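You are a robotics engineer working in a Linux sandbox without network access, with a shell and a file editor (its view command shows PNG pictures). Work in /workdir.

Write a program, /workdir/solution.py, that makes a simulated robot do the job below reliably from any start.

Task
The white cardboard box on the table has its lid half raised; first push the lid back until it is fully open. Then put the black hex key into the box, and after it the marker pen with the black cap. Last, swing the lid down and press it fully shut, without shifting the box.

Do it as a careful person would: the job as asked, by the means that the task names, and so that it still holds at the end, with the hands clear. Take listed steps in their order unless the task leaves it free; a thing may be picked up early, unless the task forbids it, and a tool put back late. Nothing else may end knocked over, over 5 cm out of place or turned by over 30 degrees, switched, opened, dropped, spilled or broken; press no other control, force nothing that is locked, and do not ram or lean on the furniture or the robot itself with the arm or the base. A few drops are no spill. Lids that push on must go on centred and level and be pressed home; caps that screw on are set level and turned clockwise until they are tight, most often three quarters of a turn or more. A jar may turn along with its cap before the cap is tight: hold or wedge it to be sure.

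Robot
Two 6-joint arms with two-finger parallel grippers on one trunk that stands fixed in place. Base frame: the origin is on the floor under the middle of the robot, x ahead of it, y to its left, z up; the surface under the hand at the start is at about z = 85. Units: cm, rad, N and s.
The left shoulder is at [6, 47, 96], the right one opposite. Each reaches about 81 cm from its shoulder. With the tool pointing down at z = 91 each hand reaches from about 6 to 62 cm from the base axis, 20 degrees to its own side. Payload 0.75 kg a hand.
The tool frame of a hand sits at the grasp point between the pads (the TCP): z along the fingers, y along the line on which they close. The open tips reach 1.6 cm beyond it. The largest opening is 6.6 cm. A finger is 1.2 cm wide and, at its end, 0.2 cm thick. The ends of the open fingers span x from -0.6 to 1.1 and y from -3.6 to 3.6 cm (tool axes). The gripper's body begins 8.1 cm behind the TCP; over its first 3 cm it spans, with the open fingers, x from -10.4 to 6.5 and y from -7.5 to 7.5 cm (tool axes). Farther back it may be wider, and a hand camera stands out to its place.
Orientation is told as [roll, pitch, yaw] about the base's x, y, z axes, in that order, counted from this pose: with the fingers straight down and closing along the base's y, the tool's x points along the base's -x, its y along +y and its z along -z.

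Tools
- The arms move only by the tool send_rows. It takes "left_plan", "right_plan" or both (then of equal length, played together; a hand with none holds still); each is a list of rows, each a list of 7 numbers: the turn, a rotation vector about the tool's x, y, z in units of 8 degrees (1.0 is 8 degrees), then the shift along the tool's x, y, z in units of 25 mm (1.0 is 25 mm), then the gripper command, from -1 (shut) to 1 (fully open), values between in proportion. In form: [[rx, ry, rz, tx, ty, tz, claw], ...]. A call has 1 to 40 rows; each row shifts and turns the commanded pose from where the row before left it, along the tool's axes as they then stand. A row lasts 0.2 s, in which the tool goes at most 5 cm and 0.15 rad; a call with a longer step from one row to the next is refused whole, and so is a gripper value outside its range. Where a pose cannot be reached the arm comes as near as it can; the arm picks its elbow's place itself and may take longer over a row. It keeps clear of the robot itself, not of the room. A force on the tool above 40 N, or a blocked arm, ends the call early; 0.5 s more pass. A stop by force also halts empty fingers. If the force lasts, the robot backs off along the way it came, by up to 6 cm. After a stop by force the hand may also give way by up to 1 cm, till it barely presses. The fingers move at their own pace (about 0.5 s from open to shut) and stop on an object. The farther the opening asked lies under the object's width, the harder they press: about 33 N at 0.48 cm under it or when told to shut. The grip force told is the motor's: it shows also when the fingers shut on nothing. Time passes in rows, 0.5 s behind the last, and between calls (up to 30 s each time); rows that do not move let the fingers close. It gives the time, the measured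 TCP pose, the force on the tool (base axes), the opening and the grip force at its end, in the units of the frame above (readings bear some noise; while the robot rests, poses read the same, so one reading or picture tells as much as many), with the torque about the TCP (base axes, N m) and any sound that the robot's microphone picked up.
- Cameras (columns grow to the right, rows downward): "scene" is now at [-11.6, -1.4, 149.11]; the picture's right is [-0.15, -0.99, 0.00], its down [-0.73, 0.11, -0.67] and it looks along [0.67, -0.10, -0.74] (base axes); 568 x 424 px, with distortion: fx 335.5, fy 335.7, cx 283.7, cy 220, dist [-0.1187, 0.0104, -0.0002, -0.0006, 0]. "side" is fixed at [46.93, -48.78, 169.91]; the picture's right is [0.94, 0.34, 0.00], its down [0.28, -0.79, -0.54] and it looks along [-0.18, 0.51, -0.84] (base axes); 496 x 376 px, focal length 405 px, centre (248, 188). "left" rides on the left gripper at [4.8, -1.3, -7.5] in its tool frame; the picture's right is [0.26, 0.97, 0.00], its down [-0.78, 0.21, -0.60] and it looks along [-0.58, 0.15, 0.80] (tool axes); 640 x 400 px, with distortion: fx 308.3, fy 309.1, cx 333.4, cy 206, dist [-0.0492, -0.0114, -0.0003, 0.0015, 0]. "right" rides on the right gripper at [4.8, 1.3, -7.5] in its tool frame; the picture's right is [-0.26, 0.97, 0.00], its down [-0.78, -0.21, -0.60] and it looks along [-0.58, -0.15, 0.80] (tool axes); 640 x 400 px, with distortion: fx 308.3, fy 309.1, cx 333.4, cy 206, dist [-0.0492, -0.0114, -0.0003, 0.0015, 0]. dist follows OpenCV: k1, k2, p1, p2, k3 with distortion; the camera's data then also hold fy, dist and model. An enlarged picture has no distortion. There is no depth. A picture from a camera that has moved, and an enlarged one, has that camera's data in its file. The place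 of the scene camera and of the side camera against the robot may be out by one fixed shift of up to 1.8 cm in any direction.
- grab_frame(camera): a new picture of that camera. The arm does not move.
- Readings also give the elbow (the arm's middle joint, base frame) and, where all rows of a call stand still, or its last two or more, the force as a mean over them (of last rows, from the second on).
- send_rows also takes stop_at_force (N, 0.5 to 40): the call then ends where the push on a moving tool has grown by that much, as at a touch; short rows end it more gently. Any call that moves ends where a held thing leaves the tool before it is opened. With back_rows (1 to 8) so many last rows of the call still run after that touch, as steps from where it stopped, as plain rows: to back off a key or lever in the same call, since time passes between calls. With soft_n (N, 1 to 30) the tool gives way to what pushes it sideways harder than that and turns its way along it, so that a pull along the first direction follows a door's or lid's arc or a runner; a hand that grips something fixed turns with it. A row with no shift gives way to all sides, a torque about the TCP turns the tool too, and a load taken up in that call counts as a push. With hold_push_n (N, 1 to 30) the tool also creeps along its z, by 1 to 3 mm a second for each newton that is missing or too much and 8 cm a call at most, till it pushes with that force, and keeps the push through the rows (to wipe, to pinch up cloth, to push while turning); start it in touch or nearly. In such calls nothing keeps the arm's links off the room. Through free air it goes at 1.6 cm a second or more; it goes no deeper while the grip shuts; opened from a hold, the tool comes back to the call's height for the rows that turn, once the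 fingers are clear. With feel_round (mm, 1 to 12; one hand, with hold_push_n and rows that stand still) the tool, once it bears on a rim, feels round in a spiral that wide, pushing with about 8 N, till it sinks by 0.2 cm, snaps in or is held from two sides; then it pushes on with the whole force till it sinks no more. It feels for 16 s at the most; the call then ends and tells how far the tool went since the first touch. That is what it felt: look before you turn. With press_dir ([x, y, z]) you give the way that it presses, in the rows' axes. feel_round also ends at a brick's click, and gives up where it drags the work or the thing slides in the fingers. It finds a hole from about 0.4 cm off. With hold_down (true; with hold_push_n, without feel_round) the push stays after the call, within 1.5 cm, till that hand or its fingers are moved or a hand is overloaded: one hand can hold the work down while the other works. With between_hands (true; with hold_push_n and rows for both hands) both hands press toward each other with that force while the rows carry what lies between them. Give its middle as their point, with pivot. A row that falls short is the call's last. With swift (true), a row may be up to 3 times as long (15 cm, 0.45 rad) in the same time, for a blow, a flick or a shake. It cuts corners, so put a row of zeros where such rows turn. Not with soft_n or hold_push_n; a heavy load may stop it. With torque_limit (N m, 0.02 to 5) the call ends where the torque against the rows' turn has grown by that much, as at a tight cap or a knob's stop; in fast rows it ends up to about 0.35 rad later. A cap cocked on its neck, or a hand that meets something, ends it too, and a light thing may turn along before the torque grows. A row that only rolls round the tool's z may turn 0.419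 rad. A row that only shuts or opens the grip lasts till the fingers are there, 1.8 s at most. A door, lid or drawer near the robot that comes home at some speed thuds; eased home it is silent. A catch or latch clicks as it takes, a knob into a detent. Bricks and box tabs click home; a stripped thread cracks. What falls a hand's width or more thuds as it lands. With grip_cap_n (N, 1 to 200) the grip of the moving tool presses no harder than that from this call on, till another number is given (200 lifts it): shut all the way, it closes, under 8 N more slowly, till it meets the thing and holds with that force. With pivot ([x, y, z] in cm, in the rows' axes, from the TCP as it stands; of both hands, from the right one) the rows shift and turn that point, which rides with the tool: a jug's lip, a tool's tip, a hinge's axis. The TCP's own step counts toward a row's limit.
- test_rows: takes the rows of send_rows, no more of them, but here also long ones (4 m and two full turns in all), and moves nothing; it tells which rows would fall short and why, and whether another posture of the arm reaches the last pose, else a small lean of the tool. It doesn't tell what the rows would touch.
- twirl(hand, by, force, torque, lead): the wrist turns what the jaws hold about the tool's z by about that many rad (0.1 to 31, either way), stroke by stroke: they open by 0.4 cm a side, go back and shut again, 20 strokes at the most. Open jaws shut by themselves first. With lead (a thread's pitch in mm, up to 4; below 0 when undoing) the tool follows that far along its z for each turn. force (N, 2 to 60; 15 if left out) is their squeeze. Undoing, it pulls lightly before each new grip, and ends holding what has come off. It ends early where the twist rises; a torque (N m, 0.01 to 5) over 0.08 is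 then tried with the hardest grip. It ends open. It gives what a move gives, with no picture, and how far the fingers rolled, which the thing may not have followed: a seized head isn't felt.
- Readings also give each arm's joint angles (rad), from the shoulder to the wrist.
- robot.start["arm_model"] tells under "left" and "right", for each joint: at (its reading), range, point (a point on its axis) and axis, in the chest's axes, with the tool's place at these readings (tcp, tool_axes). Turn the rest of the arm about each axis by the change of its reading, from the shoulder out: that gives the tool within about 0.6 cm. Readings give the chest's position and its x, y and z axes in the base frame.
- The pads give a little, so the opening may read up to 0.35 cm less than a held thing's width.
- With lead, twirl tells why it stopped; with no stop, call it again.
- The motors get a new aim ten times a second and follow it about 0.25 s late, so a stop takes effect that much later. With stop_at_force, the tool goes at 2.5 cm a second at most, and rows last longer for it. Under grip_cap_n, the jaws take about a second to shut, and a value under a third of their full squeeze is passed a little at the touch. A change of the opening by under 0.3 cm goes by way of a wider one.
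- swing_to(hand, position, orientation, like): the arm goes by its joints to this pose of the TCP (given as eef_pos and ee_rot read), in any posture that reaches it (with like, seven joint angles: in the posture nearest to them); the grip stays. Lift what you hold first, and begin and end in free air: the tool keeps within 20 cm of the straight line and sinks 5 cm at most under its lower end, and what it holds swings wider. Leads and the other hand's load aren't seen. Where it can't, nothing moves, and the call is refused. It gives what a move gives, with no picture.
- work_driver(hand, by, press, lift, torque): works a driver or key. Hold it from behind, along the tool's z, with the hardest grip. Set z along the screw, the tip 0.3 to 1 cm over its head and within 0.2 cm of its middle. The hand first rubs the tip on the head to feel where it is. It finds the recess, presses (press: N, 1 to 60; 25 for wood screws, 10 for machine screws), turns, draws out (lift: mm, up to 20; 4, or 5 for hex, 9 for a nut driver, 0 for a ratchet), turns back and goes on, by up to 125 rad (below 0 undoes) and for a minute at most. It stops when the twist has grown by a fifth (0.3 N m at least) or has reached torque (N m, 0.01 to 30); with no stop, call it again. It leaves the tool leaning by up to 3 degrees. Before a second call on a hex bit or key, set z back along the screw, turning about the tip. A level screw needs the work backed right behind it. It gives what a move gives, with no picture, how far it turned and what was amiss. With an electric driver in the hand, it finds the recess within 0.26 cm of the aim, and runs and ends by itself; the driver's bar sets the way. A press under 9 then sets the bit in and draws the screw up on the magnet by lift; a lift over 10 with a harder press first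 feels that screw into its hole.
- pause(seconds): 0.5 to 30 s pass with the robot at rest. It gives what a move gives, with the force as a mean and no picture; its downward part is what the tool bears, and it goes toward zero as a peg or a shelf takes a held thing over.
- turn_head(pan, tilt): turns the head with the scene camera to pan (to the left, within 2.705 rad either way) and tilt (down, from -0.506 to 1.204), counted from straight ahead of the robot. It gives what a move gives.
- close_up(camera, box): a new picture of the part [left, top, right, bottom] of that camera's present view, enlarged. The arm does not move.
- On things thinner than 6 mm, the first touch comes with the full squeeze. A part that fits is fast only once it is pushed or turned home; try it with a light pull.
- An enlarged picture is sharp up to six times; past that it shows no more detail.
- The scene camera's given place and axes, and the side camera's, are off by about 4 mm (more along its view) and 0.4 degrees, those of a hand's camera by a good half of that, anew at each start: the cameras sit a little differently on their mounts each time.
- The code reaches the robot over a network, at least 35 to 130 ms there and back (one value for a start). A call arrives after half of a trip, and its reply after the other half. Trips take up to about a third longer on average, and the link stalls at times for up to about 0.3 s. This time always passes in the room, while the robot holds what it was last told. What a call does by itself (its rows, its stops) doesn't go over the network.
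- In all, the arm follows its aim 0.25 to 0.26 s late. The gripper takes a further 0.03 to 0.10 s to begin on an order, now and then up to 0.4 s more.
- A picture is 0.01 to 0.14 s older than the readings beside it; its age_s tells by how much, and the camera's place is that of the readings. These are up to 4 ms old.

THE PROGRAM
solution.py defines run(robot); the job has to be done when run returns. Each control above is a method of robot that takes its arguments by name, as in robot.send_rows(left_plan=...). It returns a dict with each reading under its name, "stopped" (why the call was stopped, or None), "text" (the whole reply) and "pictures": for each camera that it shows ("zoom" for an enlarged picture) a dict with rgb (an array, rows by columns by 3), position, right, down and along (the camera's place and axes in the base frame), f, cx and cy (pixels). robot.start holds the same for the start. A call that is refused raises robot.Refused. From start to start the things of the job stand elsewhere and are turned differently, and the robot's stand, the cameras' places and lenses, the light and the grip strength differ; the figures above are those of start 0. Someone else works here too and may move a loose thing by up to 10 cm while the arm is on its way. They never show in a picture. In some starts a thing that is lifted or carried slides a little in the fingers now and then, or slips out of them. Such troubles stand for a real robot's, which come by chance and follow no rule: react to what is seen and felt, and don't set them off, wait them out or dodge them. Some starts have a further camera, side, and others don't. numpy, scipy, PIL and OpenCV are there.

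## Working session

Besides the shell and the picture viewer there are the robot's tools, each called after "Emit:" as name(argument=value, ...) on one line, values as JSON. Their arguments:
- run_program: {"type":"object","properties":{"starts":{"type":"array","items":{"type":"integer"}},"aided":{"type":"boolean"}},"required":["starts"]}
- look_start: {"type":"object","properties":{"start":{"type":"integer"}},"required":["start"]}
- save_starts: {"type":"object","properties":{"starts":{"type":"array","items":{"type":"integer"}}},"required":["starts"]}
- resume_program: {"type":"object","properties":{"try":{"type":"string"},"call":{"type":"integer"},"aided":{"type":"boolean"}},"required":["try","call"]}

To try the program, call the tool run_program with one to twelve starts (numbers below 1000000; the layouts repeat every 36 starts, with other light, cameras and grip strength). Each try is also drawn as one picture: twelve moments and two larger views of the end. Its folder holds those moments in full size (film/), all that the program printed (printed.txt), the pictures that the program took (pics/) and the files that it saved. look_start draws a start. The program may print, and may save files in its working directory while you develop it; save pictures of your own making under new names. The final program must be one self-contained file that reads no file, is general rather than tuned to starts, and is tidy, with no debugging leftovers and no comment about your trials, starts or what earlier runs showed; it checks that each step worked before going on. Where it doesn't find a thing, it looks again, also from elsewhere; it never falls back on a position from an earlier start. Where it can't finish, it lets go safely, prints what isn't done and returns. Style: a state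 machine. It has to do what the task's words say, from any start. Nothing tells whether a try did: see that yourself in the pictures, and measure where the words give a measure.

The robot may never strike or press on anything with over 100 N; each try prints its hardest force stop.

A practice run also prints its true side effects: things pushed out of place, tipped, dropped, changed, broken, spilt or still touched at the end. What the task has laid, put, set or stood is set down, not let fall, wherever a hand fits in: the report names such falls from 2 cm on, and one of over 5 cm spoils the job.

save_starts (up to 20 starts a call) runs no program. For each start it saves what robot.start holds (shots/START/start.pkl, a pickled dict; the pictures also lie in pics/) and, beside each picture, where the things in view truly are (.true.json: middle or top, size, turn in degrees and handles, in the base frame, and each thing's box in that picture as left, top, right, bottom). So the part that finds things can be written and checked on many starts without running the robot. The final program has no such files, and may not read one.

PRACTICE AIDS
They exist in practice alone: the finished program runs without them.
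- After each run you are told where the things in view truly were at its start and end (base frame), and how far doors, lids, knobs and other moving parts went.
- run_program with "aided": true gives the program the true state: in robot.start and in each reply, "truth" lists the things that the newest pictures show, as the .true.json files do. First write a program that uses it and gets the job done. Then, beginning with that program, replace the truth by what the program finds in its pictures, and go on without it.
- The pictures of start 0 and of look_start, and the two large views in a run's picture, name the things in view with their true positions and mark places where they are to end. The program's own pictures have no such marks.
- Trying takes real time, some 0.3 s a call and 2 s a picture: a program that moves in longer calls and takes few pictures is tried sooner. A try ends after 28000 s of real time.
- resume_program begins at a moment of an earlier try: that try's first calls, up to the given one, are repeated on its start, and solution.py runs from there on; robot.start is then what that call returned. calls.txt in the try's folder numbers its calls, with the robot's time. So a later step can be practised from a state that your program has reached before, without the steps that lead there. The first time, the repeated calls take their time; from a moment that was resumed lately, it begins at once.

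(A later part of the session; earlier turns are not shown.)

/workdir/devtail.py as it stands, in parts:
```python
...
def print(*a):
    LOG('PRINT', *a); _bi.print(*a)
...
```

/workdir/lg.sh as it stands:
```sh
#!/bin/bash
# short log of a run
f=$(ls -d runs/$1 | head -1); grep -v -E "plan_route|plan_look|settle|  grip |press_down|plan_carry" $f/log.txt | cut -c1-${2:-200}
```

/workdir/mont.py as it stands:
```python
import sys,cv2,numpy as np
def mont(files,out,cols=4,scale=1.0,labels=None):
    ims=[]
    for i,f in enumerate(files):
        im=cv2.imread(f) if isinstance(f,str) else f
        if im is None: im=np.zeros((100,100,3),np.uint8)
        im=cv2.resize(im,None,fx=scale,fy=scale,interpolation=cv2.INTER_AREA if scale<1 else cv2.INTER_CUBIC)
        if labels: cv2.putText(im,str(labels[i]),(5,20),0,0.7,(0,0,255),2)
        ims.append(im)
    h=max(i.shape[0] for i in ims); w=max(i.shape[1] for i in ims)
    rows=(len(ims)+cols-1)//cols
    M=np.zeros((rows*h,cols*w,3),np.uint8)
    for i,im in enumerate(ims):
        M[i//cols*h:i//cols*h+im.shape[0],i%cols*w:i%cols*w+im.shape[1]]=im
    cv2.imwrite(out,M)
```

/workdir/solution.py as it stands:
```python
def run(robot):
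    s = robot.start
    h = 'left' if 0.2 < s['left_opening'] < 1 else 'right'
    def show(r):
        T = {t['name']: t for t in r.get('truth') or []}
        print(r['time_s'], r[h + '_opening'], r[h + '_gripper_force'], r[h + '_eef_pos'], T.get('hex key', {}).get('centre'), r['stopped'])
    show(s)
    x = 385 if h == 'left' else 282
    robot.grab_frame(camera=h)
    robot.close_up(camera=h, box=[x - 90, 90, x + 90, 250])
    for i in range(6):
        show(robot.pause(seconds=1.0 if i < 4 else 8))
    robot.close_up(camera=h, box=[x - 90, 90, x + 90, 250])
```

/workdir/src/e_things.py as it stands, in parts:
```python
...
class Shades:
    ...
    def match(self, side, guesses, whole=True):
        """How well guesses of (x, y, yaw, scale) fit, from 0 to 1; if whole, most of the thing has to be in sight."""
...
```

View /workdir/v/a.png

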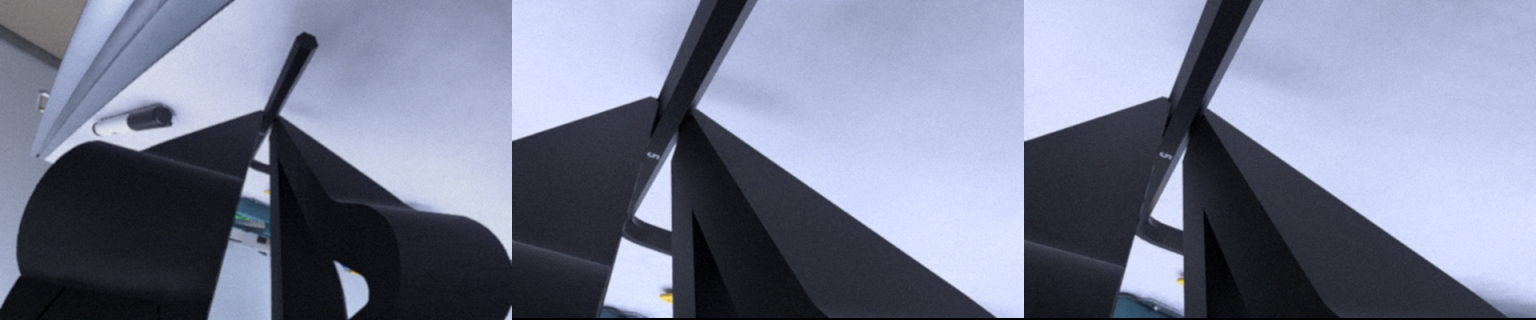

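Emit:
resume_program(try="016_start12", call=105, aided=true)

```text
start 12: the program ran to its end; ended at 219 s after 9 calls; force stops 0; side effects: none; picture: runs/019_start12/film.png
truly, at the start (base frame, cm): box lid middle [48.4, 8.5, 99.7], turned to 74.9 degrees (shut 0.0, open 150.0); hex key middle [54.2, -6.9, 85.2], turned 7.0 degrees; toy box middle [52.3, 8.2, 89.3], turned 86.0 degrees; marker pen middle [54.0, -25.9, 85.9], turned 14.0 degrees; car roof middle [50.4, 49.9, 93.3], turned -91.0 degrees; toy car middle [49.1, 49.9, 90.4], turned -91.0 degrees; front left wheel middle [44.4, 46.3, 87.8], turned to 0.1 degrees (shut 0.0, open 360.0); rear right wheel middle [54.4, 53.5, 89.4], turned to 0.1 degrees (shut 0.0, open 360.0); rear left wheel middle [54.3, 46.2, 89.4], turned to 0.1 degrees (shut 0.0, open 360.0); front right wheel middle [60.8, 53.5, 90.5], turned to 0.3 degrees (shut 0.0, open 360.0)
truly, at the end (base frame, cm): box lid middle [41.2, 8.6, 96.9], turned to 150.0 degrees (shut 0.0, open 150.0); hex key middle [50.9, -8.9, 85.2], turned 12.0 degrees; toy box middle [52.0, 8.1, 89.3], turned 88.0 degrees; marker pen middle [54.0, -25.9, 85.9], turned 14.0 degrees; rear right wheel middle [68.6, -14.5, 89.7], turned to 0.0 degrees (shut 0.0, open 360.0); toy car middle [68.7, -20.8, 91.5], turned -35.0 degrees; car roof middle [69.7, -19.4, 94.1], turned -35.0 degrees; front left wheel middle [68.9, -26.9, 89.7], turned to 0.0 degrees (shut 0.0, open 360.0); rear left wheel middle [74.6, -18.7, 89.7], turned to 0.0 degrees (shut 0.0, open 360.0); car roof middle [50.4, 49.9, 93.3], turned -91.0 degrees; front left wheel middle [44.4, 46.3, 87.8], turned to 0.1 degrees (shut 0.0, open 360.0); car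 roof middle [69.0, -38.5, 85.3], turned -80.0 degrees; toy car middle [49.1, 49.9, 90.4], turned -91.0 degrees; car roof middle [53.2, 36.1, 93.3], turned -90.0 degrees; front left wheel middle [47.3, 32.5, 87.8], turned to 0.1 degrees (shut 0.0, open 360.0); rear left wheel middle [54.3, 46.2, 89.4], turned to 0.1 degrees (shut 0.0, open 360.0)
truly, parts that move: box lid turns from 0 (shut) to 150 (open) degrees: 74.9 at the start, 74.9 to 150 on the way, 150 at the end; front left wheel turns from 0 (shut) to 360 (open) degrees: 0.1 at the start, 0.1 to 0.1 on the way, 0.1 at the end; rear right wheel turns from 0 (shut) to 360 (open) degrees: 0.1 at the start, 0 to 0.1 on the way, 0 at the end; rear left wheel turns from 0 (shut) to 360 (open) degrees: 0.1 at the start, 0.1 to 0.1 on the way, 0.1 at the end; front right wheel turns from 0 (shut) to 360 (open) degrees: 0.3 at the start, 0.3 to 0.3 on the way, 0.3 at the end; front left wheel turns from 0 (shut) to 360 (open) degrees: 0 at the start, 0 to 0 on the way, 0 at the end; rear left wheel turns from 0 (shut) to 360 (open) degrees: 0 at the start, 0 to 0 on the way, 0 at the end; front left wheel turns from 0 (shut) to 360 (open) degrees: 0.1 at the start, 0.1 to 0.1 on the way, 0.1 at the end
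195.1 0.39 30.3 [51.39, -10.45, 89.22] [51.7, -8.8, 87.1] None
197.0 0.39 30.3 [51.34, -10.46, 89.22] [51.6, -8.8, 87.1] None
198.6 0.39 29.6 [51.31, -10.47, 89.25] [51.6, -8.8, 87.2] None
200.2 0.39 30.1 [51.3, -10.47, 89.28] [51.6, -8.8, 87.2] None
201.8 0.39 30.2 [51.32, -10.47, 89.31] [51.6, -8.8, 87.2] None
210.4 0.0 23.5 [51.28, -10.46, 89.53] [50.9, -8.9, 85.2] None
219.0 0.0 23.7 [51.28, -10.4, 89.71] [50.9, -8.9, 85.2] None
```

```bash
cd /workdir && python - <<'E'
from mont import *
import glob
f=sorted(glob.glob('runs/019_start12/pics/*.png'))[-3:]
print(f); mont(f,'v/a.png',3,0.8)
E
cat > x2.py <<'E'
def run(robot):
    import numpy as np
    from scipy.spatial.transform import Rotation as R
    s = robot.start
    h = 'left' if 0.2 < s['left_opening'] < 1 else 'right'
    def show(r):
        T = {t['name']: t for t in r.get('truth') or []}
        print(r['time_s'], r[h + '_opening'], r[h + '_gripper_force'], r[h + '_eef_pos'], T.get('hex key', {}).get('centre'), r['stopped'])
        return r
    r = show(s)
    for d in [(0, 0, .4)] * 7 + [(0.3, 0.3, 0)] * 3 + [(-0.8, -0.8, 0)] * 1 + [(0.8, 0.8, 0)]:
        A = R.from_euler('xyz', r[h + '_ee_rot']).as_matrix() @ np.diag([-1., 1, -1])
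        r = show(robot.send_rows(**{h + '_plan': [[0, 0, 0, *map(float, np.array(d) @ A / 2.5), -1]] * 4}))
        if r['stopped']: break
E
cp x2.py solution.py
```

```text
['runs/019_start12/pics/129_right.png', 'runs/019_start12/pics/130_zoom.png', 'runs/019_start12/pics/138_zoom.png']
```

View /workdir/v/a.png

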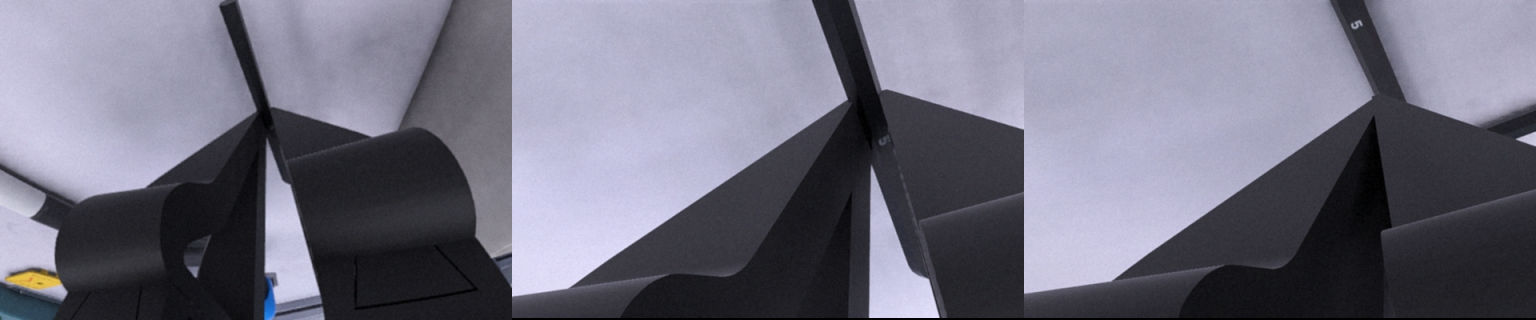

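Emit:
resume_program(try="016_start7", call=283, aided=true)

```text
start 7: the program ran to its end; ended at 528 s after 6 calls; force stops 0; side effects: hex key on the floor; picture: runs/020_start7/film.png
truly, at the start (base frame, cm): box lid middle [43.5, 9.8, 99.7], turned to 74.9 degrees (shut 0.0, open 150.0); hex key middle [44.0, -4.1, 85.2], turned 82.0 degrees; toy box middle [43.0, 13.7, 89.3], turned -172.0 degrees; marker pen middle [36.7, -33.5, 85.9], turned 83.0 degrees; front left wheel middle [42.3, 32.5, 87.8], turned to 0.1 degrees (shut 0.0, open 360.0); bonnet screw middle [43.5, 36.2, 90.7], turned -90.0 degrees; car roof middle [48.2, 36.1, 93.3], turned -90.0 degrees; toy car middle [46.9, 36.2, 90.4], turned -90.0 degrees; rear left wheel middle [52.2, 32.4, 89.4], turned to 0.1 degrees (shut 0.0, open 360.0); front right wheel middle [57.9, -22.7, 89.7], turned to 0.0 degrees (shut 0.0, open 360.0); bonnet screw middle [61.8, -23.5, 92.3], turned -35.0 degrees; front left wheel middle [39.4, 46.3, 87.8], turned to 0.1 degrees (shut 0.0, open 360.0); car roof middle [64.7, -19.4, 94.1], turned -35.0 degrees; roof screw middle [65.1, -18.8, 94.2], turned -35.0 degrees; front left wheel middle [58.5, 32.5, 90.5], turned to 0.3 degrees (shut 0.0, open 360.0)
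truly, at the end (base frame, cm): box lid middle [44.5, 2.9, 96.9], turned to 150.0 degrees (shut 0.0, open 150.0); hex key middle [27.6, 13.0, 1.5], turned 177.0 degrees; toy box middle [43.0, 13.7, 89.3], turned -172.0 degrees; marker pen middle [36.9, -33.4, 85.9], turned 82.0 degrees; front right wheel middle [57.9, -22.7, 89.7], turned to 0.0 degrees (shut 0.0, open 360.0); bonnet screw middle [61.8, -23.5, 92.3], turned -35.0 degrees; car roof middle [64.7, -19.4, 94.1], turned -35.0 degrees; roof screw middle [65.1, -18.8, 94.2], turned -35.0 degrees; toy car middle [63.7, -20.8, 91.5], turned -35.0 degrees; car roof middle [61.0, -31.8, 85.3], turned -80.0 degrees
truly, parts that move: box lid turns from 0 (shut) to 150 (open) degrees: 74.9 at the start, 74.9 to 150 on the way, 150 at the end; front left wheel turns from 0 (shut) to 360 (open) degrees: 0.1 at the start, 0.1 to 0.1 on the way, 0.1 at the end; rear left wheel turns from 0 (shut) to 360 (open) degrees: 0.1 at the start, 0.1 to 0.1 on the way, 0.1 at the end; front right wheel turns from 0 (shut) to 360 (open) degrees: 0 at the start, 0 to 0 on the way, 0 at the end; front left wheel turns from 0 (shut) to 360 (open) degrees: 0.1 at the start, 0.1 to 0.1 on the way, 0.1 at the end; front left wheel turns from 0 (shut) to 360 (open) degrees: 0.3 at the start, 0.3 to 0.3 on the way, 0.3 at the end; rear right wheel turns from 0 (shut) to 360 (open) degrees: 0 at the start, 0 to 0 on the way, 0 at the end
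519.1 0.46 22.9 [35.78, -13.95, 91.41] [38.7, -13.2, 89.5] None
520.8 0.46 23.1 [35.71, -13.74, 92.54] [38.6, -12.9, 90.6] None
522.2 0.46 22.7 [35.62, -13.72, 94.11] [38.5, -13.0, 92.2] None
523.6 0.46 23.2 [35.61, -13.7, 95.87] [38.5, -13.0, 94.0] None
525.1 0.46 22.4 [35.64, -13.83, 97.68] [38.5, -13.1, 95.8] None
526.5 0.0 18.1 [35.6, -13.82, 99.49] [25.3, -10.0, 85.2] None
527.6 0.0 18.2 [35.66, -13.84, 99.97] [27.5, 11.8, 2.1] stopped in row 3 (left hand): the held thing left the tool; the commanded pose is now the measured one
```

```bash
cd /workdir && sed -e "s/    r = show(s)/    r = show(s); r = show(robot.send_rows(**{h + '_plan': [[0, 0, 0, 0, 0, 0, -1]] * 3}, grip_cap_n=8))/" x2.py > x3.py; cp x3.py solution.py
```

```text
(no output)
```

Emit:
resume_program(try="016_start7", call=283, aided=true)

```text
start 7: the program ran to its end; ended at 529 s after 7 calls; force stops 0; side effects: hex key on the floor; picture: runs/021_start7/film.png
truly, at the start (base frame, cm): box lid middle [43.5, 9.8, 99.7], turned to 74.9 degrees (shut 0.0, open 150.0); hex key middle [44.0, -4.1, 85.2], turned 82.0 degrees; toy box middle [43.0, 13.7, 89.3], turned -172.0 degrees; marker pen middle [36.7, -33.5, 85.9], turned 83.0 degrees; front left wheel middle [42.3, 32.5, 87.8], turned to 0.1 degrees (shut 0.0, open 360.0); bonnet screw middle [43.5, 36.2, 90.7], turned -90.0 degrees; car roof middle [48.2, 36.1, 93.3], turned -90.0 degrees; toy car middle [46.9, 36.2, 90.4], turned -90.0 degrees; rear left wheel middle [52.2, 32.4, 89.4], turned to 0.1 degrees (shut 0.0, open 360.0); front right wheel middle [57.9, -22.7, 89.7], turned to 0.0 degrees (shut 0.0, open 360.0); bonnet screw middle [61.8, -23.5, 92.3], turned -35.0 degrees; front left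 wheel middle [39.4, 46.3, 87.8], turned to 0.1 degrees (shut 0.0, open 360.0); car roof middle [64.7, -19.4, 94.1], turned -35.0 degrees; roof screw middle [65.1, -18.8, 94.2], turned -35.0 degrees; front left wheel middle [58.5, 32.5, 90.5], turned to 0.3 degrees (shut 0.0, open 360.0)
truly, at the end (base frame, cm): box lid middle [44.5, 2.9, 96.9], turned to 150.0 degrees (shut 0.0, open 150.0); hex key middle [-1.7, -46.3, 0.2], turned 12.0 degrees; toy box middle [43.0, 13.7, 89.3], turned -172.0 degrees; marker pen middle [36.9, -33.4, 85.9], turned 82.0 degrees; front right wheel middle [57.9, -22.7, 89.7], turned to 0.0 degrees (shut 0.0, open 360.0); bonnet screw middle [61.8, -23.5, 92.3], turned -35.0 degrees; car roof middle [64.7, -19.4, 94.1], turned -35.0 degrees; roof screw middle [65.1, -18.8, 94.2], turned -35.0 degrees; toy car middle [63.7, -20.8, 91.5], turned -35.0 degrees; car roof middle [61.0, -31.8, 85.3], turned -80.0 degrees
truly, parts that move: box lid turns from 0 (shut) to 150 (open) degrees: 74.9 at the start, 74.9 to 150 on the way, 150 at the end; front left wheel turns from 0 (shut) to 360 (open) degrees: 0.1 at the start, 0.1 to 0.1 on the way, 0.1 at the end; rear left wheel turns from 0 (shut) to 360 (open) degrees: 0.1 at the start, 0.1 to 0.1 on the way, 0.1 at the end; front right wheel turns from 0 (shut) to 360 (open) degrees: 0 at the start, 0 to 0 on the way, 0 at the end; front left wheel turns from 0 (shut) to 360 (open) degrees: 0.1 at the start, 0.1 to 0.1 on the way, 0.1 at the end; front left wheel turns from 0 (shut) to 360 (open) degrees: 0.3 at the start, 0.3 to 0.3 on the way, 0.3 at the end; rear right wheel turns from 0 (shut) to 360 (open) degrees: 0 at the start, 0 to 0 on the way, 0 at the end
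519.1 0.46 22.9 [35.78, -13.95, 91.41] [38.7, -13.2, 89.5] None
520.5 0.53 7.6 [35.81, -13.94, 91.47] [38.8, -13.2, 89.6] None
522.0 0.53 8.0 [35.72, -13.65, 92.52] [38.6, -12.9, 90.6] None
523.4 0.53 8.0 [35.68, -13.66, 94.21] [38.6, -12.9, 92.3] None
524.9 0.53 8.3 [35.72, -13.8, 95.81] [38.6, -13.1, 93.9] None
526.3 0.53 7.9 [35.7, -13.77, 97.21] [38.5, -13.0, 95.3] None
528.3 0.0 17.0 [35.66, -13.84, 99.8] [9.1, -24.0, 28.5] None
529.1 0.0 17.1 [35.66, -13.83, 99.89] [-1.7, -46.3, 0.3] stopped in row 1 (left hand): the held thing left the tool; the commanded pose is now the measured one
```

Emit:
resume_program(try="016_start12", call=103, aided=true)

```text
start 12: the program ran to its end; ended at 202 s after 7 calls; force stops 0; side effects: none; picture: runs/022_start12/film.png
truly, at the start (base frame, cm): box lid middle [48.4, 8.5, 99.7], turned to 74.9 degrees (shut 0.0, open 150.0); hex key middle [54.2, -6.9, 85.2], turned 7.0 degrees; toy box middle [52.3, 8.2, 89.3], turned 86.0 degrees; marker pen middle [54.0, -25.9, 85.9], turned 14.0 degrees; car roof middle [50.4, 49.9, 93.3], turned -91.0 degrees; toy car middle [49.1, 49.9, 90.4], turned -91.0 degrees; front left wheel middle [44.4, 46.3, 87.8], turned to 0.1 degrees (shut 0.0, open 360.0); rear right wheel middle [54.4, 53.5, 89.4], turned to 0.1 degrees (shut 0.0, open 360.0); rear left wheel middle [54.3, 46.2, 89.4], turned to 0.1 degrees (shut 0.0, open 360.0); front right wheel middle [60.8, 53.5, 90.5], turned to 0.3 degrees (shut 0.0, open 360.0)
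truly, at the end (base frame, cm): box lid middle [41.2, 8.6, 96.9], turned to 150.0 degrees (shut 0.0, open 150.0); hex key middle [52.1, -13.6, 85.2], turned -3.0 degrees; toy box middle [52.0, 8.1, 89.3], turned 88.0 degrees; marker pen middle [54.0, -25.9, 85.9], turned 14.0 degrees; rear right wheel middle [68.6, -14.5, 89.7], turned to 0.0 degrees (shut 0.0, open 360.0); front right wheel middle [62.9, -22.7, 89.7], turned to 0.0 degrees (shut 0.0, open 360.0); toy car middle [68.7, -20.8, 91.5], turned -35.0 degrees; car roof middle [69.7, -19.4, 94.1], turned -35.0 degrees; rear left wheel middle [74.6, -18.7, 89.7], turned to 0.0 degrees (shut 0.0, open 360.0); front left wheel middle [68.9, -26.9, 89.7], turned to 0.0 degrees (shut 0.0, open 360.0); car roof middle [50.4, 49.9, 93.3], turned -91.0 degrees; front left wheel middle [44.4, 46.3, 87.8], turned to 0.1 degrees (shut 0.0, open 360.0); car roof middle [69.0, -38.5, 85.3], turned -80.0 degrees; toy car middle [49.1, 49.9, 90.4], turned -91.0 degrees; car roof middle [53.2, 36.1, 93.3], turned -90.0 degrees; front left wheel middle [47.3, 32.5, 87.8], turned to 0.1 degrees (shut 0.0, open 360.0)
truly, parts that move: box lid turns from 0 (shut) to 150 (open) degrees: 74.9 at the start, 74.9 to 150 on the way, 150 at the end; front left wheel turns from 0 (shut) to 360 (open) degrees: 0.1 at the start, 0.1 to 0.1 on the way, 0.1 at the end; rear right wheel turns from 0 (shut) to 360 (open) degrees: 0.1 at the start, 0 to 0.1 on the way, 0 at the end; rear left wheel turns from 0 (shut) to 360 (open) degrees: 0.1 at the start, 0 to 0.1 on the way, 0 at the end; front right wheel turns from 0 (shut) to 360 (open) degrees: 0.3 at the start, 0 to 0.3 on the way, 0 at the end; front left wheel turns from 0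 (shut) to 360 (open) degrees: 0.1 at the start, 0.1 to 0.1 on the way, 0.1 at the end; front left wheel turns from 0 (shut) to 360 (open) degrees: 0.1 at the start, 0.1 to 0.1 on the way, 0.1 at the end; rear left wheel turns from 0 (shut) to 360 (open) degrees: 0.1 at the start, 0.1 to 0.1 on the way, 0.1 at the end
192.3 0.47 29.5 [53.95, -8.68, 86.91] [54.2, -6.9, 85.2] None
193.7 0.52 9.1 [53.96, -8.67, 86.92] [54.2, -6.9, 85.2] None
195.1 0.52 8.8 [53.68, -8.88, 87.02] [54.0, -7.2, 85.4] None
196.5 0.52 8.9 [53.7, -8.91, 87.92] [53.9, -7.2, 86.2] None
197.9 0.52 9.4 [53.56, -9.0, 88.66] [53.8, -7.3, 86.9] None
199.3 0.52 9.2 [53.5, -9.04, 90.02] [53.7, -7.4, 88.3] None
201.3 0.0 23.5 [53.56, -8.98, 91.93] [52.1, -13.6, 85.2] None
202.1 0.0 22.9 [53.51, -9.02, 92.06] [52.1, -13.6, 85.2] stopped in row 1 (right hand): the held thing left the tool; the commanded pose is now the measured one
```

```bash
cd /workdir && cat > x4.py <<'E'
def run(robot):
    import numpy as np
    from scipy.spatial.transform import Rotation as R
    s = robot.start
    h = 'left' if 1 < s['left_opening'] < 1.5 else 'right'
    claw = 2 * 0.36 / 6.6 - 1
    def show(r):
        T = {t['name']: t for t in r.get('truth') or []}
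        print(r['time_s'], r[h + '_opening'], r[h + '_gripper_force'], r[h + '_eef_pos'], T.get('hex key', {}).get('centre'), r['stopped'])
        return r
    r = show(s); r = show(robot.send_rows(**{h + '_plan': [[0, 0, 0, 0, 0, 0, claw]] * 4}))
    for d in [(0, 0, .5)] * 9:
        A = R.from_euler('xyz', r[h + '_ee_rot']).as_matrix() @ np.diag([-1., 1, -1])
        r = show(robot.send_rows(**{h + '_plan': [[0, 0, 0, *map(float, np.array(d) @ A / 2.5), claw]] * 4}))
        if r['stopped']: break
E
cp x4.py solution.py
```

```text
(no output)
```

Emit:
resume_program(try="016_start7", call=279, aided=true)

```text
start 7: the program ran to its end; ended at 528 s after 9 calls; force stops 0; side effects: hex key was dropped, not set down; hex key was let fall 89 cm into its place; picture: runs/023_start7/film.png
truly, at the start (base frame, cm): box lid middle [43.5, 9.8, 99.7], turned to 74.9 degrees (shut 0.0, open 150.0); hex key middle [44.0, -4.1, 85.2], turned 82.0 degrees; toy box middle [43.0, 13.7, 89.3], turned -172.0 degrees; marker pen middle [36.7, -33.5, 85.9], turned 83.0 degrees; front left wheel middle [42.3, 32.5, 87.8], turned to 0.1 degrees (shut 0.0, open 360.0); bonnet screw middle [43.5, 36.2, 90.7], turned -90.0 degrees; car roof middle [48.2, 36.1, 93.3], turned -90.0 degrees; toy car middle [46.9, 36.2, 90.4], turned -90.0 degrees; rear left wheel middle [52.2, 32.4, 89.4], turned to 0.1 degrees (shut 0.0, open 360.0); front right wheel middle [57.9, -22.7, 89.7], turned to 0.0 degrees (shut 0.0, open 360.0); bonnet screw middle [61.8, -23.5, 92.3], turned -35.0 degrees; front left wheel middle [39.4, 46.3, 87.8], turned to 0.1 degrees (shut 0.0, open 360.0); car roof middle [64.7, -19.4, 94.1], turned -35.0 degrees; roof screw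 middle [65.1, -18.8, 94.2], turned -35.0 degrees; front left wheel middle [58.5, 32.5, 90.5], turned to 0.3 degrees (shut 0.0, open 360.0)
truly, at the end (base frame, cm): box lid middle [44.5, 2.9, 96.9], turned to 150.0 degrees (shut 0.0, open 150.0); hex key middle [15.0, -15.6, 4.8], turned -151.0 degrees; toy box middle [43.0, 13.7, 89.3], turned -172.0 degrees; marker pen middle [36.9, -33.4, 85.9], turned 82.0 degrees; front right wheel middle [57.9, -22.7, 89.7], turned to 0.0 degrees (shut 0.0, open 360.0); bonnet screw middle [61.8, -23.5, 92.3], turned -35.0 degrees; car roof middle [64.7, -19.4, 94.1], turned -35.0 degrees; roof screw middle [65.1, -18.8, 94.2], turned -35.0 degrees; toy car middle [63.7, -20.8, 91.5], turned -35.0 degrees; car roof middle [61.0, -31.8, 85.3], turned -80.0 degrees
truly, parts that move: box lid turns from 0 (shut) to 150 (open) degrees: 74.9 at the start, 74.9 to 150 on the way, 150 at the end; front left wheel turns from 0 (shut) to 360 (open) degrees: 0.1 at the start, 0.1 to 0.1 on the way, 0.1 at the end; rear left wheel turns from 0 (shut) to 360 (open) degrees: 0.1 at the start, 0.1 to 0.1 on the way, 0.1 at the end; front right wheel turns from 0 (shut) to 360 (open) degrees: 0 at the start, 0 to 0 on the way, 0 at the end; front left wheel turns from 0 (shut) to 360 (open) degrees: 0.1 at the start, 0.1 to 0.1 on the way, 0.1 at the end; front left wheel turns from 0 (shut) to 360 (open) degrees: 0.3 at the start, 0.3 to 0.3 on the way, 0.3 at the end; rear left wheel turns from 0 (shut) to 360 (open) degrees: 0.1 at the start, 0.1 to 0.1 on the way, 0.1 at the end; rear left wheel turns from 0 (shut) to 360 (open) degrees: 0.1 at the start, 0.1 to 0.1 on the way, 0.1 at the end
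513.4 1.18 0.1 [36.32, -14.61, 87.28] [39.1, -14.0, 85.2] None
515.2 0.53 5.9 [36.38, -14.59, 87.27] [39.4, -13.8, 85.3] None
516.7 0.53 6.1 [36.17, -14.2, 87.25] [39.2, -13.4, 85.3] None
518.1 0.53 6.1 [36.16, -13.92, 87.66] [39.1, -13.1, 85.7] None
519.5 0.53 6.1 [36.11, -13.82, 89.46] [39.0, -13.0, 87.5] None
521.0 0.53 5.8 [36.12, -13.8, 91.38] [39.0, -13.0, 89.4] None
522.4 0.53 5.7 [36.05, -13.79, 93.41] [38.9, -13.0, 91.5] None
523.8 0.53 6.0 [36.05, -13.84, 95.47] [38.8, -13.1, 93.5] None
525.3 0.53 6.3 [36.1, -13.91, 98.0] [38.8, -13.2, 96.1] None
527.6 0.3 0.0 [35.97, -13.74, 102.54] [15.0, -15.6, 4.8] stopped in row 4 (left hand): the held thing left the tool; the commanded pose is now the measured one
```

Emit:
resume_program(try="016_start12", call=102, aided=true)

```text
start 12: the program ran to its end; ended at 200 s after 6 calls; force stops 0; side effects: hex key was let fall 3 cm into its place; picture: runs/024_start12/film.png
truly, at the start (base frame, cm): box lid middle [48.4, 8.5, 99.7], turned to 74.9 degrees (shut 0.0, open 150.0); hex key middle [54.2, -6.9, 85.2], turned 7.0 degrees; toy box middle [52.3, 8.2, 89.3], turned 86.0 degrees; marker pen middle [54.0, -25.9, 85.9], turned 14.0 degrees; car roof middle [50.4, 49.9, 93.3], turned -91.0 degrees; toy car middle [49.1, 49.9, 90.4], turned -91.0 degrees; front left wheel middle [44.4, 46.3, 87.8], turned to 0.1 degrees (shut 0.0, open 360.0); rear right wheel middle [54.4, 53.5, 89.4], turned to 0.1 degrees (shut 0.0, open 360.0); rear left wheel middle [54.3, 46.2, 89.4], turned to 0.1 degrees (shut 0.0, open 360.0); front right wheel middle [60.8, 53.5, 90.5], turned to 0.3 degrees (shut 0.0, open 360.0)
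truly, at the end (base frame, cm): box lid middle [41.2, 8.6, 96.9], turned to 150.0 degrees (shut 0.0, open 150.0); hex key middle [51.2, -6.9, 85.2], turned 20.0 degrees; toy box middle [52.0, 8.1, 89.3], turned 88.0 degrees; marker pen middle [54.0, -25.9, 85.9], turned 14.0 degrees; front right wheel middle [62.9, -22.7, 89.7], turned to 0.0 degrees (shut 0.0, open 360.0); toy car middle [68.7, -20.8, 91.5], turned -35.0 degrees; car roof middle [69.7, -19.4, 94.1], turned -35.0 degrees; rear left wheel middle [74.6, -18.7, 89.7], turned to 0.0 degrees (shut 0.0, open 360.0); front left wheel middle [68.9, -26.9, 89.7], turned to 0.0 degrees (shut 0.0, open 360.0); car roof middle [50.4, 49.9, 93.3], turned -91.0 degrees; front left wheel middle [44.4, 46.3, 87.8], turned to 0.1 degrees (shut 0.0, open 360.0); car roof middle [69.0, -38.5, 85.3], turned -80.0 degrees; toy car middle [49.1, 49.9, 90.4], turned -91.0 degrees; car roof middle [53.2, 36.1, 93.3], turned -90.0 degrees; front left wheel middle [47.3, 32.5, 87.8], turned to 0.1 degrees (shut 0.0, open 360.0); rear left wheel middle [54.3, 46.2, 89.4], turned to 0.1 degrees (shut 0.0, open 360.0)
truly, parts that move: box lid turns from 0 (shut) to 150 (open) degrees: 74.9 at the start, 74.9 to 150 on the way, 150 at the end; front left wheel turns from 0 (shut) to 360 (open) degrees: 0.1 at the start, 0.1 to 0.1 on the way, 0.1 at the end; rear right wheel turns from 0 (shut) to 360 (open) degrees: 0.1 at the start, 0 to 0.1 on the way, 0 at the end; rear left wheel turns from 0 (shut) to 360 (open) degrees: 0.1 at the start, 0 to 0.1 on the way, 0 at the end; front right wheel turns from 0 (shut) to 360 (open) degrees: 0.3 at the start, 0 to 0.3 on the way, 0 at the end; front left wheel turns from 0 (shut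) to 360 (open) degrees: 0.1 at the start, 0.1 to 0.1 on the way, 0.1 at the end; front left wheel turns from 0 (shut) to 360 (open) degrees: 0.1 at the start, 0.1 to 0.1 on the way, 0.1 at the end; rear left wheel turns from 0 (shut) to 360 (open) degrees: 0.1 at the start, 0.1 to 0.1 on the way, 0.1 at the end
190.7 1.25 0.6 [53.92, -8.66, 86.94] [54.2, -6.9, 85.2] None
193.3 0.52 8.7 [53.96, -8.65, 86.91] [54.2, -6.9, 85.2] None
194.7 0.52 8.5 [53.7, -8.92, 87.18] [53.9, -7.2, 85.5] None
196.1 0.52 9.0 [53.62, -8.96, 88.25] [53.9, -7.3, 86.6] None
197.6 0.52 9.1 [53.55, -9.0, 89.64] [53.8, -7.3, 87.9] None
199.6 0.36 0.0 [53.56, -8.97, 91.81] [51.2, -6.9, 85.2] None
200.4 0.36 0.0 [53.55, -8.98, 92.1] [51.2, -6.9, 85.2] stopped in row 1 (right hand): the held thing left the tool; the commanded pose is now the measured one
```

```bash
cd /workdir && cat > t19.py <<'E'
import re,glob,sys,numpy as np
from scipy.spatial.transform import Rotation as R
D=np.diag([-1.,1,-1])
run,a,b,kind=sys.argv[1],int(sys.argv[2]),int(sys.argv[3]),sys.argv[4]
for l in open(f'runs/{run}/moves.txt'):
    m=re.match(r'(\d+) ([\d.]+) send_rows (\w+) rows=.* p=(\[.*?\]) r=(\[.*?\]) F=(\[.*?\]) o=([\d.]+) g=([\d.-]+) .*key=(\[.*?\]|None) pen=(\[.*?\]|None)',l)
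    if m and a<=int(m[1])<=b:
        p,r=np.array(eval(m[4])),eval(m[5]); c=np.array(eval(m[9] if kind=='key' else m[10]))
        print(m[1],p.round(0),m[7],((c-p)@(R.from_euler('xyz',r).as_matrix()@D)).round(1),end=' | ')
print()
E
python t19.py 012_start0 287 312 pen; python t19.py 015_start7 702 725 pen;  python t19.py 014_start16 140 162 key; python t19.py 015_start11 255 282 key
```

```text
287 [30. -4. 87.] 1.54 [ 0.9 -0.4  0.9] | 288 [30. -4. 87.] 1.54 [ 0.9 -0.3  0.9] | 289 [29. -3. 89.] 1.54 [ 0.9 -0.4  0.9] | 290 [29. -2. 91.] 1.54 [ 0.9 -0.3  0.9] | 292 [28. -0. 94.] 1.54 [ 0.9 -0.3  0.9] | 293 [27.  2. 98.] 1.54 [ 0.9 -0.3  0.9] | 294 [ 26.   4. 100.] 1.54 [ 0.9 -0.3  0.9] | 295 [ 29.   5. 100.] 1.54 [0.8 0.1 0.9] | 296 [ 31.   5. 101.] 1.54 [1.  0.6 0.9] | 297 [ 34.   6. 102.] 1.54 [1.4 0.8 0.9] | 298 [ 37.   7. 102.] 1.54 [1.8 0.8 0.9] | 299 [ 39.   8. 102.] 1.54 [2.1 0.4 0.9] | 300 [ 41.   8. 102.] 1.54 [2.2 0.2 0.9] | 301 [ 43.   7. 100.] 1.54 [2.1 0.1 0.9] | 302 [44.  5. 99.] 1.54 [2.2 0.1 0.9] | 304 [44.  5. 98.] 1.54 [2.1 0.2 0.9] | 305 [44.  5. 95.] 1.54 [2.2 0.1 1. ] | 306 [44.  5. 94.] 1.54 [2.2 0.2 0.9] | 307 [44.  6. 92.] 1.54 [2.1 0.1 0.9] | 308 [44.  6. 90.] 1.54 [2.2 0.2 0.9] | 309 [44.  5. 88.] 1.54 [2.2 0.2 0.9] | 310 [44.  5. 88.] 2.46 [2.1 0.2 1. ] | 311 [44.  5. 88.] 2.44 [2.1 0.3 1. ] | 312 [44.  6. 90.] 2.46 [2.1 0.  3.7] | 
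702 [ 38. -12.  87.] 1.6 [1.6 1.  1.3] | 703 [ 38. -12.  87.] 1.6 [1.6 1.  1.3] | 704 [ 38. -11.  89.] 1.56 [1.5 0.9 1.3] | 705 [ 38. -11.  92.] 1.56 [1.6 1.  1.3] | 706 [ 39. -12.  95.] 1.56 [1.6 1.  1.4] | 707 [ 40. -14.  98.] 1.56 [1.6 1.  1.2] | 708 [ 40. -14. 101.] 1.56 [1.6 1.  1.4] | 709 [ 40.  -5. 107.] 1.56 [1.6 0.3 1.1] | 710 [ 40.   5. 114.] 1.56 [ 1.1 -0.3  1. ] | 711 [ 41.  15. 121.] 1.56 [ 0.7 -0.4  0.9] | 712 [ 41.  15. 118.] 1.56 [ 0.6 -0.4  0.8] | 713 [ 41.  15. 113.] 1.56 [ 0.7 -0.3  0.8] | 714 [ 42.  15. 107.] 1.56 [ 0.6 -0.4  0.8] | 715 [ 42.  15. 103.] 1.56 [ 0.6 -0.4  0.7] | 716 [41. 14. 99.] 1.56 [ 0.6 -0.4  0.6] | 718 [41. 14. 97.] 1.56 [ 0.6 -0.4  0.6] | 719 [42. 14. 96.] 1.56 [ 0.5 -0.3  0.6] | 720 [42. 14. 94.] 1.56 [ 0.6 -0.3  0.6] | 721 [42. 14. 92.] 1.56 [ 0.5 -0.3  0.6] | 722 [42. 14. 91.] 1.56 [ 0.6 -0.2  0.6] | 723 [42. 14. 89.] 1.56 [ 0.6 -0.3  0.6] | 724 [42. 14. 88.] 1.56 [ 0.6 -0.2  0.5] | 725 [42. 14. 88.] 2.47 [ 0.7 -0.   1. ] | 
140 [ 49. -22.  87.] 0.48 [-2.1 -1.3  1.8] | 141 [ 48. -22.  87.] 0.48 [-2.1 -1.3  1.9] | 142 [ 48. -22.  89.] 0.48 [-2.  -1.3  1.9] | 143 [ 48. -22.  91.] 0.48 [-2.1 -1.3  1.9] | 144 [ 45. -23.  93.] 0.48 [-2.1 -1.3  1.8] | 145 [ 42. -26.  94.] 0.48 [-2.2 -1.3  1.9] | 146 [ 38. -27.  96.] 0.48 [-2.3 -1.2  1.9] | 147 [ 36. -29.  97.] 0.48 [-2.3 -1.2  1.9] | 148 [ 37. -23.  99.] 0.48 [-2.2 -1.6  2. ] | 149 [ 38. -19. 100.] 0.48 [-2.1 -2.   2. ] | 150 [ 40. -14. 102.] 0.48 [-1.9 -2.1  2.1] | 151 [ 41. -10. 104.] 0.48 [-1.5 -2.2  2.2] | 152 [ 43.  -8. 101.] 0.48 [-1.6 -2.2  2.3] | 153 [ 44.  -6. 100.] 0.48 [-1.5 -2.1  2.3] | 155 [45. -6. 99.] 0.48 [-1.5 -2.1  2.3] | 156 [44. -6. 97.] 0.48 [-1.6 -2.1  2.3] | 157 [44. -6. 95.] 0.48 [-1.5 -2.1  2.3] | 158 [45. -6. 93.] 0.48 [-1.6 -2.1  2.3] | 159 [45. -6. 92.] 0.48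 [-1.5 -2.1  2.2] | 160 [45. -6. 90.] 0.48 [-1.5 -2.1  2.2] | 161 [45. -6. 89.] 0.48 [-1.5 -2.1  2.2] | 162 [45. -6. 89.] 1.18 [-1.3 -2.2  3.1] | 
255 [ 46. -10.  87.] 0.38 [-1.   0.7  1.8] | 256 [45. -9. 87.] 0.38 [-1.   0.8  1.6] | 257 [44. -8. 88.] 0.38 [-1.1  0.8  1.6] | 258 [44. -8. 91.] 0.38 [-1.   0.8  1.7] | 259 [44. -8. 96.] 0.38 [-1.1  0.9  1.7] | 260 [44. -8. 99.] 0.38 [-1.2  0.9  1.7] | 261 [ 44.  -8. 104.] 0.38 [-1.2  0.8  1.7] | 262 [ 44.  -8. 109.] 0.38 [-1.2  0.8  1.6] | 263 [ 44.  -8. 112.] 0.38 [-1.2  0.9  1.6] | 264 [ 44.  -8. 116.] 0.38 [-1.3  0.8  1.7] | 265 [ 42.   5. 117.] 0.38 [-1.1  0.9  1.8] | 266 [ 38.  17. 119.] 0.38 [-1.1  1.   1.8] | 267 [ 36.  27. 121.] 0.38 [-1.1  1.2  1.9] | 268 [ 33.  38. 122.] 0.38 [-1.1  1.1  2. ] | 269 [ 31.  49. 122.] 0.38 [-1.1  1.3  1.9] | 270 [ 29.  49. 119.] 0.38 [-1.1  1.3  2. ] | 271 [ 29.  48. 117.] 0.38 [-1.   1.3  2.2] | 274 [ 29.  48. 117.] 0.38 [-1.   1.3  2.2] | 275 [ 35.  37. 113.] 0.38 [-1.   1.2  2.4] | 276 [ 40.  28. 110.] 0.38 [-1.   1.2  2.3] | 277 [ 44.  19. 106.] 0.0 [46.  19.4 55.4] | 278 [ 44.  19. 106.] 1.19 [56.3  7.7 95.9] | 279 [ 44.  19. 106.] 1.19 [56.5  7.7 95.8] | 280 [ 38.  30. 110.] 1.19 [ 37.8   4.5 107.2] | 281 [ 33.  39. 114.] 1.19 [ 25.9  -5.4 113.7] | 282 [ 28.  49. 116.] 1.19 [ 14.6 -20.2 117.3] | 
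```

```bash
cd /workdir
./lg.sh 016_start11 140 | grep -E "PRINT|plan |====|stroke|retrace" | head -60; grep -B14 -A3 "fell short" runs/016_start11/log.txt | cut -c1-200
```

```text
[  0     0s] start ========== cpu 0
[  7    11s] survey ========== cpu 0
[ 11    11s]   plan hex key lid 150 rl cost 4.84 grip [ 0.48 -0.35 -0.07  3.91] spot [ 42.12 -16.24] (11.1s)
[ 11    11s]   plan hex key lid 75 r'l cost 3.96 grip [ 0.15 -0.2  -0.04  0.24] spot [ 42.93 -15.96] (13.8s)
[ 11    11s] fetch ========== cpu 29
[ 47    96s] set_down ========== cpu 37
[ 65   122s] survey ========== cpu 39
[ 80   137s]   plan hex key lid 150 l cost 2.77 grip [ 0.18 -0.64  0.08  0.67] spot [53.25  8.75] (20.8s)
[ 80   137s]   plan marker pen lid 150 rl cost 4.91 grip [ 0.46 -0.02  0.16  1.36] spot [ 47.21 -12.19] (10.6s)
[ 80   137s]   plan marker pen lid 75 r'l'l cost 3.66 grip [ 0.73 -0.15 -0.1   1.21] spot [41.56 -2.35] (16.2s)
[ 80   137s] fetch ========== cpu 91
[105   208s] set_down ========== cpu 96
[128   242s] survey ========== cpu 98
[145   257s]   plan marker pen lid 150 l cost 3.77 grip [ 0.1  -0.   -0.45  0.04] spot [52.86  9.45] (15.6s)
[145   257s]   plan marker pen lid 75 l'l cost 3.20 grip [ 0.71  0.23 -0.17  1.91] spot [41.   20.43] (17.7s)
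[145   257s] fetch ========== cpu 138
[184   352s] set_down ========== cpu 146
[202   378s] survey ========== cpu 148
[214   389s]   plan marker pen lid 150 l cost 1.38 grip [ 0.83 -0.17 -0.14  0.41] spot [53.75  8.74] (3.9s)
[214   389s] open_lid ========== cpu 158
[214   389s]   plan_stroke left to 135 cost 0.27 open 0.0 n [-2.12  0.08 -0.68  7.24  9.7   0.13  0.54  0.42  0.01] (1.7s)
[248   448s] survey ========== cpu 165
[259   459s]   plan hex key lid 150 l cost 2.56 grip [ 0.23 -0.64  0.08  0.28] spot [52.85  9.05] (17.5s)
[259   459s] fetch ========== cpu 187
[297   536s] set_down ========== cpu 194
[328   578s] PRINT The hex key lies in the box.
[328   578s] survey ========== cpu 197
[338   589s]   plan marker pen lid 150 l cost 1.32 grip [ 0.71  0.2  -0.1   1.35] spot [53.59  8.43] (2.9s)
[338   589s] fetch ========== cpu 203
[372   644s] set_down ========== cpu 209
[403   687s] PRINT The marker pen lies in the box.
[403   687s] survey ========== cpu 212
[411   696s] close_lid ========== cpu 215
[411   696s]   plan_stroke left to 65 cost 0.54 open 0.0 n [ 2.15  0.99  0.22  7.96  9.4   0.19 -0.08  0.04 -0.79] (1.5s)
[427   724s] PRINT CLOSE: the left arm fell short of its path
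[427   724s] recover ========== cpu 220
[427   724s] survey ========== cpu 220
[437   735s] close_lid ========== cpu 223
[437   735s]   plan_stroke left to 65 cost 0.55 open 0.0 n [-0.92  0.93  0.13  6.51  7.09 -0.18 -0.12  0.04 -0.13] (1.6s)
[475   791s] survey ========== cpu 230
[483   801s] close_lid ========== cpu 233
[483   801s]   plan_stroke left to 0 cost 0.47 open 0.0 n [-3.31  0.44 -0.24  0.02  9.2  -0.04 -0.01  0.04  0.  ] (1.0s)
[503   835s] survey ========== cpu 236
[514   850s] finish ========== cpu 240
[514   850s] recover ========== cpu 240
[514   850s] PRINT Done: key and pen are in the box, its lid is shut.
[411   696s]   measure_box box [54.11  8.87] yaw 150.7 lid 150.4 | err [-0.79 -1.13] -0.3 true lid 150.0 q 0.85 cam [ 0. -0.  0.  0.  0.  0.] (0.6s)
[411   696s] next_action 
[411   696s] close_lid ========== cpu 215
[411   696s]   plan_stroke left to 65 cost 0.54 open 0.0 n [ 2.15  0.99  0.22  7.96  9.4   0.19 -0.08  0.04 -0.79] (1.5s)
[411   696s]   plan_look left cost 0.90 (0.2s)
[411   696s]   plan_route left cost 0.55 gaps [14.77 12.82 12.87] to [ 46.99  11.35 112.97   2.     0.62  -0.6 ] (0.5s)
[418   711s]   grip 6.6 -> 6.58 (0.0s)
[420   711s]   learn left saw [0.1  0.04 0.15] [-0.46 -0.13  0.62] sd [0.32 0.27 0.15] [0.11 0.13 0.06] total [-0.65 -1.42 -0.73] [-1.26 -0.99  0.  ] (0.0s)
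[420   711s]   calibrate q 0.69 seen 0.83 (3.6s)
[421   716s]   grip 0.0 -> 0.0 (0.0s)
[421   716s]   plan_route left cost 1.62 gaps [12.15 10.13  2.17] to [34.94 -1.46 98.39  2.15  0.99  0.22] (0.3s)
[425   722s] TEXT left hand out of reach, approached as far as the arm can: row 3 (row 3: joint 6 at its end (1 is at the shoulder); short by 1.6 cm and 0.035 rad)
[426   723s] TEXT left hand out of reach, approached as far as the arm can: row 1 (row 1: joint 6 at its end (1 is at the shoulder); short by 0.4 cm and 0.087 rad)
[427   724s] TEXT left hand out of reach, approached as far as the arm can: row 1 (row 1: joint 6 at its end (1 is at the shoulder); short by 0.4 cm and 0.07 rad)
[427   724s] PRINT CLOSE: the left arm fell short of its path
[427   724s] recover ========== cpu 220
[427   724s] survey ========== cpu 220
[427   724s]   plan_route left cost 0.47 gaps [12.36 14.36 14.69] to [ 28.    47.   115.99   0.     0.     0.  ] (0.4s)
```

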